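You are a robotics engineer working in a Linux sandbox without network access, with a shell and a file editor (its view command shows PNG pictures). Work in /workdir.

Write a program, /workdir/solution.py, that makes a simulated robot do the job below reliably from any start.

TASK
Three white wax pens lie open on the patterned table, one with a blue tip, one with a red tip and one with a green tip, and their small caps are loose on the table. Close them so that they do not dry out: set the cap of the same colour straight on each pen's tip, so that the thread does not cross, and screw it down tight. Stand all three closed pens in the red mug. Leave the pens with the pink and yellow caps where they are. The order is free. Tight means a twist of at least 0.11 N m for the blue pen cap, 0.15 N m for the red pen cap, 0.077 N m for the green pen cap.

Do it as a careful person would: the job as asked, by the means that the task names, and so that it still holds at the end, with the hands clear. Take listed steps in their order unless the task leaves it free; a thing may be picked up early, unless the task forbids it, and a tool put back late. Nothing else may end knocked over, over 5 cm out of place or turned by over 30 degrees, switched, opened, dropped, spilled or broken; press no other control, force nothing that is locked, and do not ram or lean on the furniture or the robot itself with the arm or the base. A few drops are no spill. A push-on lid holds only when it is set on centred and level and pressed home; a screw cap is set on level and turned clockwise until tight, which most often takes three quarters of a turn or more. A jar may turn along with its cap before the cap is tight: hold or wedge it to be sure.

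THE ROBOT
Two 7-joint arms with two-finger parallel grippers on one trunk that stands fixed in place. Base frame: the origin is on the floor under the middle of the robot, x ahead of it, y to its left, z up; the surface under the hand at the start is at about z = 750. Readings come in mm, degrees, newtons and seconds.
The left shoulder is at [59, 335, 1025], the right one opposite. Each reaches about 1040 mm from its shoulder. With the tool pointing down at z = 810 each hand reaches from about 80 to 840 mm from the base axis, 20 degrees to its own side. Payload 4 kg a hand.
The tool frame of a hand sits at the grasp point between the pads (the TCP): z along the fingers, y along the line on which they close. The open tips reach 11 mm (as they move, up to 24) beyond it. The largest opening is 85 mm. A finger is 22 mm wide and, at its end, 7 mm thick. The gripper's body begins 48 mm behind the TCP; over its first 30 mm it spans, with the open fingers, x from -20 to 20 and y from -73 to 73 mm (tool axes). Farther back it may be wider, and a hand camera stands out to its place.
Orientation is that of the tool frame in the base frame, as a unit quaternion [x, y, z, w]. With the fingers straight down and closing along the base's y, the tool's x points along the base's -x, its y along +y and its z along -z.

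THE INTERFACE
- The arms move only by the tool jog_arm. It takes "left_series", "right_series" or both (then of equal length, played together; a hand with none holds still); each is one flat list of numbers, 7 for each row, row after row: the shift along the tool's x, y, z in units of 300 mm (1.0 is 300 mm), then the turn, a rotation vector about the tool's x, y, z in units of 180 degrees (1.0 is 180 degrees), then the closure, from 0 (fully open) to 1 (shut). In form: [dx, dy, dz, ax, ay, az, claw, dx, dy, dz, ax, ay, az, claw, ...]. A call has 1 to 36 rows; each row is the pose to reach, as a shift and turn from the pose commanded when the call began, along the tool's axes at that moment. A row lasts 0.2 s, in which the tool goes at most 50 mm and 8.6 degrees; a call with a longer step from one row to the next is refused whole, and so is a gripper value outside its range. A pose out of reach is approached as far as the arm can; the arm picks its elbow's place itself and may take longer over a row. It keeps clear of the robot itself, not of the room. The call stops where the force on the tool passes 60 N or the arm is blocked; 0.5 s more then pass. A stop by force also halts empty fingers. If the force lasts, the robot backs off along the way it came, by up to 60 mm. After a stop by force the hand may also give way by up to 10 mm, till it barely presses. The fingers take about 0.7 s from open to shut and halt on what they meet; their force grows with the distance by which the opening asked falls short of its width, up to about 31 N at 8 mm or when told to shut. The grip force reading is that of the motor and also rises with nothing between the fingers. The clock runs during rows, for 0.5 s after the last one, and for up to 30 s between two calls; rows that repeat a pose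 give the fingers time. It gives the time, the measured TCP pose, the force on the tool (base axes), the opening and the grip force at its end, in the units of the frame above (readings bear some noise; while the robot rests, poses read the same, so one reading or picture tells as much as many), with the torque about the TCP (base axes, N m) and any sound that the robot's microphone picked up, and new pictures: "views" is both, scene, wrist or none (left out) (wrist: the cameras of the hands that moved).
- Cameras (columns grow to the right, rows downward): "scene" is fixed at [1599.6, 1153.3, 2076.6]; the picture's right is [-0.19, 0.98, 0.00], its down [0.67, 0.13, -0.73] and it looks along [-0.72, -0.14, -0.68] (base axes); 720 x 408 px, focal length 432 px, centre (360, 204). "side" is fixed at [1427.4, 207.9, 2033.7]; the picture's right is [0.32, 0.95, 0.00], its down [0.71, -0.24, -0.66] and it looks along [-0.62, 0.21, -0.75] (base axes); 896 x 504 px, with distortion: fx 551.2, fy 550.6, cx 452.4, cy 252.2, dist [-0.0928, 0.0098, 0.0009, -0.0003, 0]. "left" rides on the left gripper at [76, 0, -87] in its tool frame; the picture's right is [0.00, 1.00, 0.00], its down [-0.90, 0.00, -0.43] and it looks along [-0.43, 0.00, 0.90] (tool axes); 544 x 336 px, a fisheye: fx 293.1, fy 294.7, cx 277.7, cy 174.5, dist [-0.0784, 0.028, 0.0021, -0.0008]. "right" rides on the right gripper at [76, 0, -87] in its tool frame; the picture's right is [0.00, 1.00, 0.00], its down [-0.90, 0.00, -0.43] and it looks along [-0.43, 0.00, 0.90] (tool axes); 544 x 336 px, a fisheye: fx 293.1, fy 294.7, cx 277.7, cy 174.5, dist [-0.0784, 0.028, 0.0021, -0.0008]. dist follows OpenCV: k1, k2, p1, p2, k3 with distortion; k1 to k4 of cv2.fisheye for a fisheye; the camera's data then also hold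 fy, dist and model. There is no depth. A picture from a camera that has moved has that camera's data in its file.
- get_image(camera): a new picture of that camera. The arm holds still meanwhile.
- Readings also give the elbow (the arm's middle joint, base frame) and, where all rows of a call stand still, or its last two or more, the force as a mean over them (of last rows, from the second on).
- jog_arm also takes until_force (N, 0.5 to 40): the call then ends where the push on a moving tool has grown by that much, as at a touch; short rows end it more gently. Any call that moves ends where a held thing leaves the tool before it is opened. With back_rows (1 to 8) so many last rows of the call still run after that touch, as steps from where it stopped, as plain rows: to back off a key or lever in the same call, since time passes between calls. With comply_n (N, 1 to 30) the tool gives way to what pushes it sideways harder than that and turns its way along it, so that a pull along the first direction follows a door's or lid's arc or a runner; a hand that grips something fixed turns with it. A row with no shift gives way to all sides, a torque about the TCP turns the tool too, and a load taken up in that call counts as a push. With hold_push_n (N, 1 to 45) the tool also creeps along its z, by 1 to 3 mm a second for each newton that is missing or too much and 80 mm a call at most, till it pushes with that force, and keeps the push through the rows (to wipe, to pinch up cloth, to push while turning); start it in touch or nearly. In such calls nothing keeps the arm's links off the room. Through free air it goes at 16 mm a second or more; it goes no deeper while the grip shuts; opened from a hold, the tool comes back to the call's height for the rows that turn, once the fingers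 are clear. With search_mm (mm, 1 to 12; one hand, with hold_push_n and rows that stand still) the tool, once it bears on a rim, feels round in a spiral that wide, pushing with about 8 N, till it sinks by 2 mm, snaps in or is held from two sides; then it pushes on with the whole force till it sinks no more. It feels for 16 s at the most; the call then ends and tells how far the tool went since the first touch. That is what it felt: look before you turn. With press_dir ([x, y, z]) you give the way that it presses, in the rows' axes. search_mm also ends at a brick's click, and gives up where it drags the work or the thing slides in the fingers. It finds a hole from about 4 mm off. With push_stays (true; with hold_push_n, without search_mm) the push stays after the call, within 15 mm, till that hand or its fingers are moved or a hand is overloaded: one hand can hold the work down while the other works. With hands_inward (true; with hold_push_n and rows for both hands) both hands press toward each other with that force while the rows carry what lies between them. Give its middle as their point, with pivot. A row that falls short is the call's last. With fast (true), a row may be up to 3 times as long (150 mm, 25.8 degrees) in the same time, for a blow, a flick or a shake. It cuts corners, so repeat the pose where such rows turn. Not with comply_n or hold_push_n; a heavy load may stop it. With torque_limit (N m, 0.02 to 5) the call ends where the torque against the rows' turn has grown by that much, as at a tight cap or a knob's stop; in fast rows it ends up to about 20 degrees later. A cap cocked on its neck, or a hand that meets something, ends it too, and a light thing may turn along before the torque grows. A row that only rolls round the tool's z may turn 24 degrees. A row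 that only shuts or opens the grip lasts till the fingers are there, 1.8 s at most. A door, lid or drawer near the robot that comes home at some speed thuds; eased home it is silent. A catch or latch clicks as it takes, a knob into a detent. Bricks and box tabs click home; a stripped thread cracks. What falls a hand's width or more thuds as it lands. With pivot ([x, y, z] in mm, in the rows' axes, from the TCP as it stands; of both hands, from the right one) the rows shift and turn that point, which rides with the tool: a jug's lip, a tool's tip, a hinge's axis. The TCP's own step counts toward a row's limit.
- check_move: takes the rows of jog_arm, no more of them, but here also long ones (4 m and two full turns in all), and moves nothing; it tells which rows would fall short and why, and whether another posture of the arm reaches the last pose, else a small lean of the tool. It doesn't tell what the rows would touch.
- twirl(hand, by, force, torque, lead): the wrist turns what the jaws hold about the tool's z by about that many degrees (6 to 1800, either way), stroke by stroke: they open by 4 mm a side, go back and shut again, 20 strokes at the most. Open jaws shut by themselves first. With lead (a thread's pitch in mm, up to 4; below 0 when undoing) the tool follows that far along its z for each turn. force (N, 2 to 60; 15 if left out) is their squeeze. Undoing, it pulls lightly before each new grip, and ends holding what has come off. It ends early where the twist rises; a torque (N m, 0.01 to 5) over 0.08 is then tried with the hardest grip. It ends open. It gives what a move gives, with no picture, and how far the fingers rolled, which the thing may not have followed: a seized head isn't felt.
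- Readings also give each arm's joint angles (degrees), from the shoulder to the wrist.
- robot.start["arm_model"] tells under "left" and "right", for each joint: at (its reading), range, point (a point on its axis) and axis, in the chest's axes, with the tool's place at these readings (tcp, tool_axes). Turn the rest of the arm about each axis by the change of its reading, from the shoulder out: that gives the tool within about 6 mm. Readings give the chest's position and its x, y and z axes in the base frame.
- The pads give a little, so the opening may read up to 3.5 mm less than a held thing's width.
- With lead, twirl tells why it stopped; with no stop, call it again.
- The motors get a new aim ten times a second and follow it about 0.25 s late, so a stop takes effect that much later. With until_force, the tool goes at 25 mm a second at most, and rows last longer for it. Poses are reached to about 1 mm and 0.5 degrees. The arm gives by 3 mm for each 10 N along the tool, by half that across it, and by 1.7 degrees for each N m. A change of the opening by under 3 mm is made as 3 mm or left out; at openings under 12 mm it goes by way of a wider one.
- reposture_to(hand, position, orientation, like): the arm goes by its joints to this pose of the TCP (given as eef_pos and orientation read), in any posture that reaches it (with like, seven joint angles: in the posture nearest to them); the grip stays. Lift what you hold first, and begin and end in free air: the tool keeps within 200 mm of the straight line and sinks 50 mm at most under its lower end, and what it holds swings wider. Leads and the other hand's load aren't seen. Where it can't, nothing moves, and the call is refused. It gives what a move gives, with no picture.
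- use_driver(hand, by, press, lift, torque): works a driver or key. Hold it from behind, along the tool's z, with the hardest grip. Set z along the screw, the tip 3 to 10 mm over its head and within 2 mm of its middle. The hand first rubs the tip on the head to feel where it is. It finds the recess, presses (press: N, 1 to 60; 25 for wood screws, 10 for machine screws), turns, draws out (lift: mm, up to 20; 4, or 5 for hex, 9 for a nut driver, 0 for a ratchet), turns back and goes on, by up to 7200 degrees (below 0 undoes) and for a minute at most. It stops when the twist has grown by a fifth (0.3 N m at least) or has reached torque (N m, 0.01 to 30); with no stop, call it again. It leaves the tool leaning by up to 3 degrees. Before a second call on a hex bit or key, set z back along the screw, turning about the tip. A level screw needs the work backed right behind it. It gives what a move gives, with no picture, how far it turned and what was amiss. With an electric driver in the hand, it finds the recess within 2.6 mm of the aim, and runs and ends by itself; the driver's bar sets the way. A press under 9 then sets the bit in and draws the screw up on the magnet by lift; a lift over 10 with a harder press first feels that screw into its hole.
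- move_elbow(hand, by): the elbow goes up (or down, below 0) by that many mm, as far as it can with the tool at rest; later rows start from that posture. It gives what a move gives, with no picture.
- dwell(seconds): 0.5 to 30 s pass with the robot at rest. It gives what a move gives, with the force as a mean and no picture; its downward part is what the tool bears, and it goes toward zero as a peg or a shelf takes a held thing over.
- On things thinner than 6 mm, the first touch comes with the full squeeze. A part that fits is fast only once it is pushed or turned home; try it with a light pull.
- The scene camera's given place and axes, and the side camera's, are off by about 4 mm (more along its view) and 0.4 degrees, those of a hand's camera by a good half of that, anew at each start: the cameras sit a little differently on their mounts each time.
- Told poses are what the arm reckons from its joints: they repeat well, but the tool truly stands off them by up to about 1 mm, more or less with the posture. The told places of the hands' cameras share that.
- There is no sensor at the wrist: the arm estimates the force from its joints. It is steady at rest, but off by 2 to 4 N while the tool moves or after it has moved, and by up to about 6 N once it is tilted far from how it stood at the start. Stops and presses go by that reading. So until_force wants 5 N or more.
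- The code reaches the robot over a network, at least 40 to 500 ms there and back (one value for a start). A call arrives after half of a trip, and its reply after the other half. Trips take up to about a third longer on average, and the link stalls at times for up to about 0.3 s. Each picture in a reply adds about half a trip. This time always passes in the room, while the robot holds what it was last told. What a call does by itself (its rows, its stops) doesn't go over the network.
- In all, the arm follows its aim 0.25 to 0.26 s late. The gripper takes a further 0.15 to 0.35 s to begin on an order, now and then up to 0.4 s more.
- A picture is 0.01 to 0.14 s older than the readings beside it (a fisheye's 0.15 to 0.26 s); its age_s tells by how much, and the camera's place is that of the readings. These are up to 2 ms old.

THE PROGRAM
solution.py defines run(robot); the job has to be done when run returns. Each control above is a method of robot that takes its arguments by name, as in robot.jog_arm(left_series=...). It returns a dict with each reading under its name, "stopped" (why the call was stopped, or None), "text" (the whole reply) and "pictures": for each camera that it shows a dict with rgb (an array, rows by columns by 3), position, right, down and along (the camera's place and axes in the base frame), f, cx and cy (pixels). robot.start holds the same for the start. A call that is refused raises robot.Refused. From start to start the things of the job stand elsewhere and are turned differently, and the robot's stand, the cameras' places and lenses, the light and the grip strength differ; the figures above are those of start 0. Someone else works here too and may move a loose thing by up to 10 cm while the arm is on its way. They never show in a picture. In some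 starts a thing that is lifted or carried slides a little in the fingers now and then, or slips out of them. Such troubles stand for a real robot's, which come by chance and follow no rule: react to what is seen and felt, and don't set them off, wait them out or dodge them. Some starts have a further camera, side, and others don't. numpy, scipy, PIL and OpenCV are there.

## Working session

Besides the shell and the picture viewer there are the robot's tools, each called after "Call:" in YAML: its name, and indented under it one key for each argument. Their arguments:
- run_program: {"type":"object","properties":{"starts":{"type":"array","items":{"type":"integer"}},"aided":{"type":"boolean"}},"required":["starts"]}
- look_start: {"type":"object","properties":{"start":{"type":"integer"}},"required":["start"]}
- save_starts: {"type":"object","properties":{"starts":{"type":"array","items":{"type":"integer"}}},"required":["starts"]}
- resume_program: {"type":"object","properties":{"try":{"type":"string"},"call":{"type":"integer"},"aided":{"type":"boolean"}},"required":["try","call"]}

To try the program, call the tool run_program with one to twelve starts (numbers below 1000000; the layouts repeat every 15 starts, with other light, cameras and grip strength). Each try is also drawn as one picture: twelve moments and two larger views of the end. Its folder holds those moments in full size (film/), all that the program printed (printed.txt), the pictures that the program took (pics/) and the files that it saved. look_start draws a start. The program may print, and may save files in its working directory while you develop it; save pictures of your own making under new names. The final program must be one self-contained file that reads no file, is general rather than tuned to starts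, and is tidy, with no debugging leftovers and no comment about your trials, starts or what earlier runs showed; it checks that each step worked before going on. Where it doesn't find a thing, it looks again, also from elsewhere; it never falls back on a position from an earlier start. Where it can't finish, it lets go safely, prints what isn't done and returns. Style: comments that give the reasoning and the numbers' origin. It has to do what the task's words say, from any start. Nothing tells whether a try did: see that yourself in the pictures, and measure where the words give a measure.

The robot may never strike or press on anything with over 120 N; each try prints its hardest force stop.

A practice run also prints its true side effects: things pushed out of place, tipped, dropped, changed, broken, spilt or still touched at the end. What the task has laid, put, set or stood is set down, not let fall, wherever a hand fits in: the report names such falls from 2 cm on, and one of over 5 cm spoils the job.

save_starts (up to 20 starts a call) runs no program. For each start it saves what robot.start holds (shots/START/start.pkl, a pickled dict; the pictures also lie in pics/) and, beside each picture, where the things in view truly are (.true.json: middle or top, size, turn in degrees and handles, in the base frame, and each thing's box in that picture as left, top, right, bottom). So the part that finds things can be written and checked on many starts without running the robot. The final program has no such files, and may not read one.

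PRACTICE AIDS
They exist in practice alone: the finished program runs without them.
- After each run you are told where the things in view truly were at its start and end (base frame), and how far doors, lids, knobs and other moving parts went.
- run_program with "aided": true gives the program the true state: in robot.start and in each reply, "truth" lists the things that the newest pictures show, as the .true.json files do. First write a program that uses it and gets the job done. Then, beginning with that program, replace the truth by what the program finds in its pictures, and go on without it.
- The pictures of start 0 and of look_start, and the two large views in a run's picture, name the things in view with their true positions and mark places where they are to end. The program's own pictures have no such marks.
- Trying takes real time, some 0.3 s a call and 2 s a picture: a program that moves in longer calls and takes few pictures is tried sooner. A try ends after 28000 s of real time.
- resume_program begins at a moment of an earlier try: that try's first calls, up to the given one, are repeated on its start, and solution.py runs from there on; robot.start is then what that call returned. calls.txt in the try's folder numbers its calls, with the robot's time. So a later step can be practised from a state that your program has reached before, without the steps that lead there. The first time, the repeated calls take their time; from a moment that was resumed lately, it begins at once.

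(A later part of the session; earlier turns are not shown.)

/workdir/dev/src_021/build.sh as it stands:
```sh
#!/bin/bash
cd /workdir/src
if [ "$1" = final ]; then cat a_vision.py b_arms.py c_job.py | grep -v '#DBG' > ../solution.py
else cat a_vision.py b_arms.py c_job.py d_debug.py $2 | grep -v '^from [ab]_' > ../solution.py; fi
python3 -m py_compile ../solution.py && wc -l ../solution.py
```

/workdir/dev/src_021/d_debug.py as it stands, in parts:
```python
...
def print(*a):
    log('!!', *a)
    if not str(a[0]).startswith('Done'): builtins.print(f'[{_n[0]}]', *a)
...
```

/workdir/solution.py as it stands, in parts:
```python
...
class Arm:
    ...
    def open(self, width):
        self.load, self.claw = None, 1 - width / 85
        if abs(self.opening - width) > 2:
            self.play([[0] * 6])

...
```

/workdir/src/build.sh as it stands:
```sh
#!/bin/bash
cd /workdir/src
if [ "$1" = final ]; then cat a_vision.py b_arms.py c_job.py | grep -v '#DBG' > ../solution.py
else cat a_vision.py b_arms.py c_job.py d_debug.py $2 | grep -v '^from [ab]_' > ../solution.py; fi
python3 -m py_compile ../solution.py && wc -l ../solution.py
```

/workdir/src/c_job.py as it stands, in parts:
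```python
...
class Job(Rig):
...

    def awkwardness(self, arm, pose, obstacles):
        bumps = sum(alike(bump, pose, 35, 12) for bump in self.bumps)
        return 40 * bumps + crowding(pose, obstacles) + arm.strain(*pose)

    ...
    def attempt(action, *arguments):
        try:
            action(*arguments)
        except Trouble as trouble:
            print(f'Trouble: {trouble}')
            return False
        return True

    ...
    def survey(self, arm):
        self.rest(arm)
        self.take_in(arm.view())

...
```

```bash
cd /workdir && sed -n 920,1348p solution.py
```

```text
        """The arm and the pose to take a thing with, and whether that hand is already on the way.

        A way that is begun gains with each look, lest a millimetre between looks tips the choice to and fro.
        """
        obstacles = self.obstacles(but=thing)
        options = []
        for (lean, pose), arm in itertools.product(grasps(thing), (self.left, self.right)):
            way = [(position, pose[1]) for position in approach(pose)]
            on_the_way = any(alike(arm.pose, passed, 32, 20) for passed in way)
            if all(arm.reaches(*end, slack=5 * on_the_way) for end in (way[0], pose)):
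                load = thing.into(pose)
                put_downs = (0 if well_held(arm.side, load) else setting_down(load)[0]) + 2 * bool(arm.load)
                options.append((100 * put_downs + self.awkwardness(arm, pose, obstacles) + lean
                                - 5 * (1 + looks) * on_the_way + 0.01 * angle(pose[1][:, 0], LEVEL[:, 1]),
                                arm, pose, on_the_way))
        if not options:
            raise Trouble(f'{thing} is out of reach')
        return cheapest(options)

    def pick_up(self, thing):
        """Take a thing from the table, looking at it again from high up and from close by."""
        close, pose = False, None
        try:
            for looks in range(8):
                arm, pose, on_the_way = self.choose_grasp(thing, looks)
                position, axes = pose
                if arm.load:
                    self.put_down(arm)
                    continue
                if not on_the_way:
                    self.travel(arm, (approach(pose)[0], axes))
                else:
                    arm.open(OPEN)
                    arm.line(position - 55 * axes[:, 2], axes)
                    if close:
                        break
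                close = on_the_way
                thing = self.confirm(thing, arm.view())
            else:
                raise Trouble(f'the looks at {thing} do not agree')
            if arm.line(position, axes, step=5, until_force=10) and not alike(arm.pose, pose, 4, 5):
                raise Trouble(f'the fingers met something above {thing}')
            arm.grip(thing)
        except Trouble:
            self.bumps += [pose] if pose else []
            raise
        del self.seen[thing.key]
        arm.rise(max(LOW, position[2] + 60))

    def put_down(self, arm):
        """Stand or lay the held thing on a free spot where both hands reach it."""
        thing, obstacles = arm.load, self.obstacles()
        _, pitch, standing = setting_down(thing)
        options = []
        for x, y, azimuth in itertools.product((-30, 0, 30), range(-160, 121, 40), range(0, 360, 30)):
            axes = down(azimuth, pitch)
            middle = at_height(MIDDLE + [x, y, 0], TABLE + (thing.length / 2 if standing else RADIUS))
            pose = middle - axes @ thing.middle, axes
            if arm.reaches(*pose) and arm.reaches(pose[0] + 170 * UP, axes):
                placed = thing.out_of(pose)
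                gap = room(np.array(posts(placed)) - [0, 0, RADIUS, 0], obstacles)
                # A lying cap is taken from the side of its top, which should thus face the shoulder.
                askew = angle(placed.axis, self.right.shoulder - middle)
                options.append((self.awkwardness(arm, pose, obstacles) - gap + 0.05 * askew
                                + 0.03 * apart(middle, MIDDLE), *pose))
        if not options:
            raise Trouble(f'there is no way to put {thing} down')
        position, axes = cheapest(options)
        try:
            self.travel(arm, (position + 80 * UP, axes))
            arm.line(position + 25 * UP, axes)
        except Trouble:
            self.bumps.append((position, axes))
            raise
        arm.line(position - 0.5 * UP, axes, step=4, until_force=7)
        self.seen[thing.key] = replace(thing.out_of((position, axes)), match=0.9)
        arm.open(OPEN)
        arm.line(arm.pose[0] - 55 * axes[:, 2])

    def present_pen(self, colour):
        """Turn the pen in the left hand tip up, far enough to the side that the right one gets at the cap."""
        position = MIDDLE.copy()
        if self.stage[colour] == 'open':
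            cap = self.seen.get((colour, 'cap'))
            position[1] = min(max(cap.base[1] if cap else 0, MIDDLE[1]) + 230, 480)
        self.travel(self.left, (position, down(azimuth_of(LEVEL[:, 2]))))
        self.left.line(position, LEVEL)

    def fetch_cap(self, colour):
        """Pick up the cap, unless it has slipped from the fingers right on to the pen."""
        if (colour, 'cap') not in self.seen:
            view, pen = self.left.view(), self.left.load.out_of(self.left.pose)
            if view.mean(view.tints[colour] > 0.5, pen.points([(PEN_LENGTH - 7, 9), (PEN_LENGTH + 2, 9)])) > 0.7:
                self.note_cap(colour, on=True)
                return
        self.pick_up(self.find(colour, 'cap'))

    # Closing a pen

    def note_cap(self, colour, on):
        self.stage[colour], self.twirls = 'capped' if on else 'open', 0
        self.left.load = replace(self.left.load, kind='closed pen' if on else 'open pen')

    @staticmethod
    def load_in(view, arm):
        """How the thing sits in the fingers now: it may have slid."""
        thing = fit_held({arm.side: view}, {arm.side: (arm.pose, arm.load, HELD)})[0][arm.side]
        return gripped(thing) if thing.match > 0.7 else replace(arm.load, match=0.0)

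    def centre_pen(self):
        """Bring the pen to the middle, with the left hand turned so that nothing of its colour is behind it."""
        left, options = self.left, []
        for swivel in (0, -13, -25, 13):
            left.line(MIDDLE, turn(swivel * UP) @ LEVEL)
            view = left.view()
            load = self.load_in(view, left)
            options.append((view.clutter(load.out_of(left.pose)), left.pose, load))
            if options[-1][0] < 50:     # the grain alone gives up to half of that
                break
        else:
            left.line(*cheapest(options)[0])
        left.load = cheapest(options)[1]

    def sight(self, cap, freedom):
        """The pen in the left hand and the cap at the right one, in the base frame."""
        arms, pen = (self.left, self.right), replace(self.left.load, kind='open pen')
        things, error = fit_held({arm.side: arm.view() for arm in arms},
                                 {'left': (self.left.pose, pen, HELD), 'right': (self.right.pose, cap, freedom)})
        if min(thing.match for thing in things.values()) < 0.6:
            raise Trouble(f'the {pen.colour} pen and its cap are not both in sight')
        for arm in arms:
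            if arm.load:
                arm.load = replace(gripped(things[arm.side]), kind=arm.load.kind)
        position, axes = self.left.pose
        return things['left'].out_of((position + error, axes)), things['right'].out_of(self.right.pose)

    def over_pen(self, pen, mouth, cap, roll=0.0):
        """The right tool's pose that has the cap on the pen's axis, its mouth at this length.

        With no roll, or half a turn, the two cameras look at the neck at right angles to each other.
        """
        axes = frame(self.left.pose[1][:, 1], -pen.axis) @ turn([0, 0, roll]) @ frame([1, 0, 0], -cap.axis).T
        return pen.at(mouth) - axes @ cap.base, axes

    def set_cap_on(self, colour):
        """Lower the cap over the neck by sight, start the thread with a quarter turn, and tighten it."""
        left, right = self.left, self.right
        right.load = self.load_in(right.view(), right)
        if not self.ready(right, colour):
            return
        position, axes = self.over_pen(left.load.out_of((MIDDLE, LEVEL)), PEN_LENGTH + 18, right.load)
        if right.pose[0][2] < TRAVEL or apart(right.pose[0], position) > 40:
            self.travel(right, (at_height(position, LOW), axes))
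        right.line(position, axes)
        self.centre_pen()
        if not self.ready(left, colour):
            return
        pen = left.load.out_of(left.pose)

        # Stops: over the tip, over the neck, just on it, and down on the thread.
        # The arms give 0.45 mm per newton, so a cap that is caught on the neck at
        # the third stop bears only 5 N, too little to tip it in the fingers.
        for mouth, play in ((PEN_LENGTH + 7, 4.0), (NECK_TOP + 3.5, 1.5), (NECK_TOP - 3, 1.5), (MOUTH_SEATED - 1, 1.5)):
            for attempt in range(5):
                if attempt >= 2 and mouth < NECK_TOP:
                    self.wiggle()
                right.line(*self.over_pen(pen, mouth, right.load), step=8 if mouth > NECK_TOP else 2)
                pen, cap = self.sight(right.load, HELD)
                gap = cap.base - pen.at(mouth)
                high, off = gap @ pen.axis, np.linalg.norm(np.cross(gap, pen.axis))
                if high < 2.0 and off < play and angle(cap.axis, pen.axis) < 3 + play:
                    break
            else:
                raise Trouble(f'the {colour} cap does not go straight on')

        # Clockwise from above, sinking with the thread.  A quarter turn is half of it.
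        poses = [self.over_pen(pen, MOUTH_SEATED - 1 - roll / 90, right.load, roll) for roll in np.linspace(3, 90, 13)]
        right.load = None
        self.note_cap(colour, on=True)
        right.follow(poses)
        right.open(OPEN)
        self.tighten(colour, pen)

    def wiggle(self):
        """Move the right hand round a small spiral, so that a cap caught on the neck's edge drops over it."""
        self.right.play([[*min(count / 8, 1.0) * 1.8 * heading(45 * count) / 300, 0, 0, 0] for count in range(17)]
                        + [[0] * 6])

    def hover(self):
        """Look at the capped pen with the open right hand over it.

        Returns the pen and the cap, and the cap as that hand should take it.
        """
        right, pen = self.right, self.left.load.out_of(self.left.pose)
        for pitch in (0, 15, 30):
            hold = cap_in_hand(pen.colour, pitch)
            pose = self.over_pen(pen, MOUTH_TIGHT + 35, hold, 180)
            if right.reaches(*pose):
                break
        right.open(OPEN)
        right.rise(pose[0][2])
        if not alike(right.pose, pose, 250, 100):
            right.swing(pose[0] + 50 * UP, pose[1])
        right.line(*pose)
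        cap = Thing('cap', pen.colour, pen.at(MOUTH_TIGHT), pen.axis)
        return *self.sight(cap.into(right.pose), LOOSE), hold

    def tighten(self, colour, pen):
        """Screw the cap down until the wrist feels the twist, and see that it sits straight and home."""
        self.twirls += 1
        self.right.line(*self.over_pen(pen, MOUTH_TIGHT, cap_in_hand(colour), 90), step=8)
        # Well over the task's twist; if the pads slip before that, just over it.
        for margin in (1.6, 1.2):
            reply = self.call('twirl', hand='right', by=300, force=30, torque=margin * TIGHT[colour], lead=3)
            if 'torque' in (reply['stopped'] or ''):
                break
        else:
            raise Trouble(f'the {colour} cap does not come tight')
        pen, cap, _ = self.hover()
        high, crooked = (cap.base - pen.base) @ pen.axis - MOUTH_TIGHT, angle(cap.axis, pen.axis)
        if high > 1.2 or crooked > 6:       # a thread that jams where it begins is 2 mm high
            raise Trouble(f'the {colour} cap sits {high:.1f} mm high and {crooked:.0f} degrees crooked')
        self.stage[colour] = 'tight'

    def mend(self, colour):
        """Tighten a doubtful cap once more; if that has been tried, unscrew it so as to set it on anew."""
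        right = self.right
        self.centre_pen()
        pen, cap, hold = self.hover()
        if self.twirls < 2 and angle(cap.axis, pen.axis) < 8:
            self.tighten(colour, pen)
            return
        right.line(*self.over_pen(pen, MOUTH_TIGHT, hold, 180), step=8)
        self.call('twirl', hand='right', by=-540, force=30, torque=0.5, lead=-3)
        right.grip(hold.out_of(right.pose))
        if right.line(right.pose[0] + 40 * pen.axis, step=3, until_force=8):
            right.open(OPEN)
            raise Trouble(f'the {colour} cap does not come off')
        self.note_cap(colour, on=False)

    # Standing a pen in the mug

    def watch_mug(self):
        """Take the right hand to where it sees into the mug, slantwise so that its wall shows."""
        mug = self.find(*MUG)
        position = at_height(mug.base - [0, 135, 0], LOOKOUT)
        pitch = next((pitch for pitch in (0, 15) if self.right.reaches(position, down(0, pitch))), 30)
        self.travel(self.right, (position, down(0, pitch)))
        return mug

    def look_into_mug(self):
        """The mug, and by colour the caps in it, as posts."""
        mug = self.watch_mug()
        view = self.right.view()
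        mug = self.confirm(mug, view)
        return mug, {colour: (*cap[:2], PEN_TOPS, RADIUS) for colour, cap in caps_in(view, mug).items()}

    def level_at(self, mug):
        """The level left hand at the mug, its wrist as far out as is well within reach.

        With the wrist nearer in, the last joint runs to its end and the elbow sinks to make up for it.
        """
        azimuth = next((azimuth for azimuth in range(245, 315, 5)
                        if apart(mug.base - Arm.WRIST * heading(azimuth), self.left.shoulder) < 655), 315)
        return frame(UP, heading(azimuth))

    def carry_to_mug(self):
        """Dip the pen into the mug as deep as the level left hand can, and let the right one go on from there."""
        left, right = self.left, self.right
        right.rise(LOOKOUT)
        expected = self.watch_mug()
        axes = self.level_at(expected)
        over = at_height(expected.base, PEN_TOPS + 15) - axes @ left.load.base
        left.rise(over[2])
        left.line(over, axes)
        mug, caps = self.look_into_mug()
        if apart(mug.base, expected.base) > 20:
            raise Trouble('the mug has moved')

        # The knuckles reach 20 mm down.  They stay over the rim, or over the other caps where there is no room.
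        others, options = list(caps.values()), []
        for out, way, height in itertools.product((0, 8, 16), CIRCLE, (RIM + 23, PEN_TOPS + 23)):
            spot = mug.base + out * way
            position = at_height(spot - axes @ left.load.at(20), height)
            gap = min(MUG_INSIDE - RADIUS - out, room([(*spot, RADIUS), *hand([position], axes)], others))
            options.append((0.2 * height - gap, position))
        position, = cheapest(options)
        left.line(at_height(position, over[2]), axes)
        if left.line(position, axes, step=5, until_force=7):
            left.line(left.pose[0] + 4 * UP)
        pen, _, hold = self.hover()
        right.line(*self.over_pen(pen, MOUTH_TIGHT, hold, 180), step=8)
        right.grip(replace(pen, kind='closed pen'))
        left.open(32)
        left.line(left.pose[0] - 140 * axes[:, 2])
        self.stand_in_mug(mug, caps)

    def stand_in_mug(self, mug, caps):
        """Lower the pen that hangs from the right hand on to the mug's floor, beside the others, and let go."""
        right, pen, others = self.right, self.right.load, list(caps.values())

        def pose(spot, height, azimuth):
            axes = down(azimuth) @ frame([1, 0, 0], -pen.axis).T
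            return at_height(spot, height) - axes @ pen.base, axes

        def foot():
            return pen.out_of(right.pose).base

        # Three pens stand 21 mm from the middle and 36 mm apart, 4 mm from the
        # wall.  The first two leave the side free from which the left hand comes.
        def misfit(spot):
            crowded = max(0.0, 36 - 2 * RADIUS - room([(*spot, RADIUS)], others))
            bumps = sum(apart(pen.out_of(bump).base, spot) < 12 for bump in self.bumps)
            return 3 * crowded + 10 * bumps + 0.1 * abs(angle(spot - mug.base, self.level_at(mug)[:, 2]) - 60)

        def cramp(azimuth):
            position, axes = pose(spot, FLOOR, azimuth)
            gap = min(room(hand([position], axes), others), 15)
            return 0.02 * abs(azimuth - now) - gap + 50 * (not right.reaches(position + 25 * UP, axes))

        spot, now = min(mug.base + 21 * CIRCLE, key=misfit), azimuth_of(right.pose[1][:, 0])
        best = min(now + np.arange(-90, 91, 10), key=cramp)
        if apart(foot(), mug.base) > MUG_RADIUS:    # it enters nearer the middle, with 9 mm to spare both ways
            right.line(*pose(0.75 * spot + 0.25 * mug.base, PEN_TOPS + 20, now))
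        # With the foot 25 mm up, the fingers still pass over the other caps.
        blocked = right.line(*pose(foot(), FLOOR + 25, now), step=5, until_force=7) and foot()[2] > FLOOR + 35
        view = right.view()
        if view.mean(view.teal, mug.points([(MUG_HEIGHT, MUG_INSIDE - 3)])) > 0.05:
            raise Trouble('the cloth shows where the mug should be')
        # A finger that lands on a cap stops the foot 18 mm up; then the hand tries turned a little.
        for azimuth in () if blocked else (best, best + 30, best - 30):
            right.follow([pose(on_the_way, FLOOR + 25, turned) for on_the_way, turned
                          in zip(np.linspace(foot(), spot, 13), np.linspace(now, azimuth, 13))])
            right.line(*pose(spot, FLOOR - 1, azimuth), step=5, until_force=7)
            now = azimuth
            if foot()[2] < FLOOR + 8:
                break
        if foot()[2] > FLOOR + 19:
            self.bumps.append(pose(spot, FLOOR, now))
            raise Trouble(f'{pen} met something on its way into the mug')
        right.open(32)
        self.last_known[pen.key] = mug.base
        right.line(right.pose[0] + 30 * UP, step=10)

    # The whole

    def step(self, colour):
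        """Do the next thing for a pen, going by what the hands hold."""
        left, right, stage = self.left, self.right, self.stage[colour]
        kind = 'open pen' if stage == 'open' else 'closed pen'
        if self.hangs(right) and right.load.colour == colour:
            self.stand_in_mug(*self.look_into_mug())
        elif right.load and not (self.ready(right, colour) and self.ready(left, colour)):
            self.put_down(right)
        elif left.load and not self.ready(left, colour):
            self.put_down(left)
        elif not left.load:
            if stage == 'tight' and (colour, kind) not in self.seen and colour in self.look_into_mug()[1]:
                self.stage[colour] = 'in the mug'
            else:
                self.pick_up(self.find(colour, kind))
        elif not left.level:
            self.present_pen(colour)
        elif stage == 'tight':
            self.carry_to_mug()
        elif stage == 'capped':
            self.mend(colour)
        elif not right.load:
            self.fetch_cap(colour)
        else:
            self.set_cap_on(colour)

    def back_off(self):
        """After a trouble: let things come to rest, and draw the hands clear of them and of each other."""
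        self.call('dwell', seconds=1.5)
        for arm in (self.right, self.left):
            position, axes = arm.pose
            if not arm.load:
                arm.open(OPEN)
            if not arm.level and position[2] < LOOKOUT - 10:
                arm.line(position - 25 * axes[:, 2], step=10)
                arm.rise(LOOKOUT + 35 if self.left.level and apart(position, self.left.pose[0]) < 100 else TRAVEL)
            elif arm.level and position[1] < MIDDLE[1] - 20:
                arm.rise(PEN_TOPS + 15 + BARREL_GRIP)
                arm.line(at_height(MIDDLE, arm.pose[0][2]), LEVEL)

    @staticmethod
    def attempt(action, *arguments):
        try:
            action(*arguments)
        except Trouble as trouble:
            print(f'Trouble: {trouble}')
            return False
        return True

    def finish(self, colour):
        """Work on a pen till it stands in the mug.  That takes 6 steps, and up to 7 more for each mishap."""
        troubles = 0
        for _ in range(60):
            if self.stage[colour] == 'in the mug' or troubles == 8:
                break
            if not self.attempt(self.step, colour):
                troubles += 1
                self.attempt(self.back_off)

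    def survey(self, arm):
        self.rest(arm)
        self.take_in(arm.view())

    def run(self):
        for arm in (self.left, self.right):
            self.attempt(self.survey, arm)
        for colour in 2 * list(TIGHT):      # a pen that was given up gets another chance on the emptier table
            self.finish(colour)
        for arm in (self.right, self.left) * 2:
            if arm.load and not self.attempt(self.put_down, arm):
                self.attempt(self.back_off)
        for arm in (self.right, self.left):
            self.attempt(self.rest, arm)
        for colour, stage in self.stage.items():
            if stage == 'in the mug':
                print(f'Done: the {colour} pen is closed tight and stands in the mug')
            else:
                print(f'Not done: the {colour} pen is {"tight but" if stage == "tight" else "not closed tight and"}'
                      ' not seen in the mug')


def run(robot):
    Job(robot).run()
```

```bash
cd /workdir && cat dev/ed.py && python3 - <<'E'
import re
p='/workdir/src/c_job.py'
s=open(p).read()
def sub(a,b):
    global s
    assert s.count(a)==1,(a,s.count(a))
    s=s.replace(a,b)
sub('''    def awkwardness(self, arm, pose, obstacles):
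''','''    def awkwardness(self, arm, pose, obstacles):
        """A pose's cost in degrees of lean; one that has failed before costs as much as the steepest lean."""
''')
sub('''    def attempt(action, *arguments):
''','''    def attempt(action, *arguments):
        """Whether an action went through without trouble."""
''')
sub('''    def survey(self, arm):
''','''    def survey(self, arm):
        """A first look at this hand's side of the table."""
''')
open(p,'w').write(s)
E
src/build.sh final; awk 'length>120{print FILENAME": "FNR": "length}' solution.py; grep -n -i -E "DBG|log\(|truth|pickle|open\(.*['\"]\)|trial|start [0-9]|earlier run" solution.py; python3 -m pyflakes solution.py 2>&1 | head; python3 -m pycodestyle --max-line-length=120 solution.py 2>&1 | head
python3 - <<'E'
import ast,collections,re
src=open('/workdir/solution.py').read()
t=ast.parse(src)
names=set()
for n in ast.walk(t):
    if isinstance(n,(ast.FunctionDef,ast.ClassDef)): names.add(n.name)
    if isinstance(n,ast.Name) and isinstance(n.ctx,ast.Store): names.add(n.id)
    if isinstance(n,ast.Attribute) and isinstance(n.ctx,ast.Store): names.add(n.attr)
    if isinstance(n,ast.arg): names.add(n.arg)
loads=collections.Counter()
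for n in ast.walk(t):
    if isinstance(n,ast.Name) and isinstance(n.ctx,ast.Load): loads[n.id]+=1
    if isinstance(n,ast.Attribute) and isinstance(n.ctx,ast.Load): loads[n.attr]+=1
print('unused:',[n for n in names if not loads[n]])
E
```

```text
class F:
    def __init__(s,n): s.n='/workdir/src/'+n; s.s=open(s.n).read()
    def sub(s,a,b):
        assert s.s.count(a)==1,(s.s.count(a),a)
        s.s=s.s.replace(a,b); return s
    def span(s,a,b,new):
        i=s.s.index(a); j=s.s.index(b,i); s.s=s.s[:i]+new+s.s[j:]; return s
    def save(s): open(s.n,'w').write(s.s)
1351 ../solution.py
195:            light = cv2.GaussianBlur(np.log(rgb.max(axis=2) + 10), (0, 0), blur)
377:        return np.log(np.minimum(abs(view.beyond(thing, outline)), 5).mean()) - 3 * barrel
python3.13: No module named pyflakes
python3.13: No module named pycodestyle
unused: ['__str__', '_']
```

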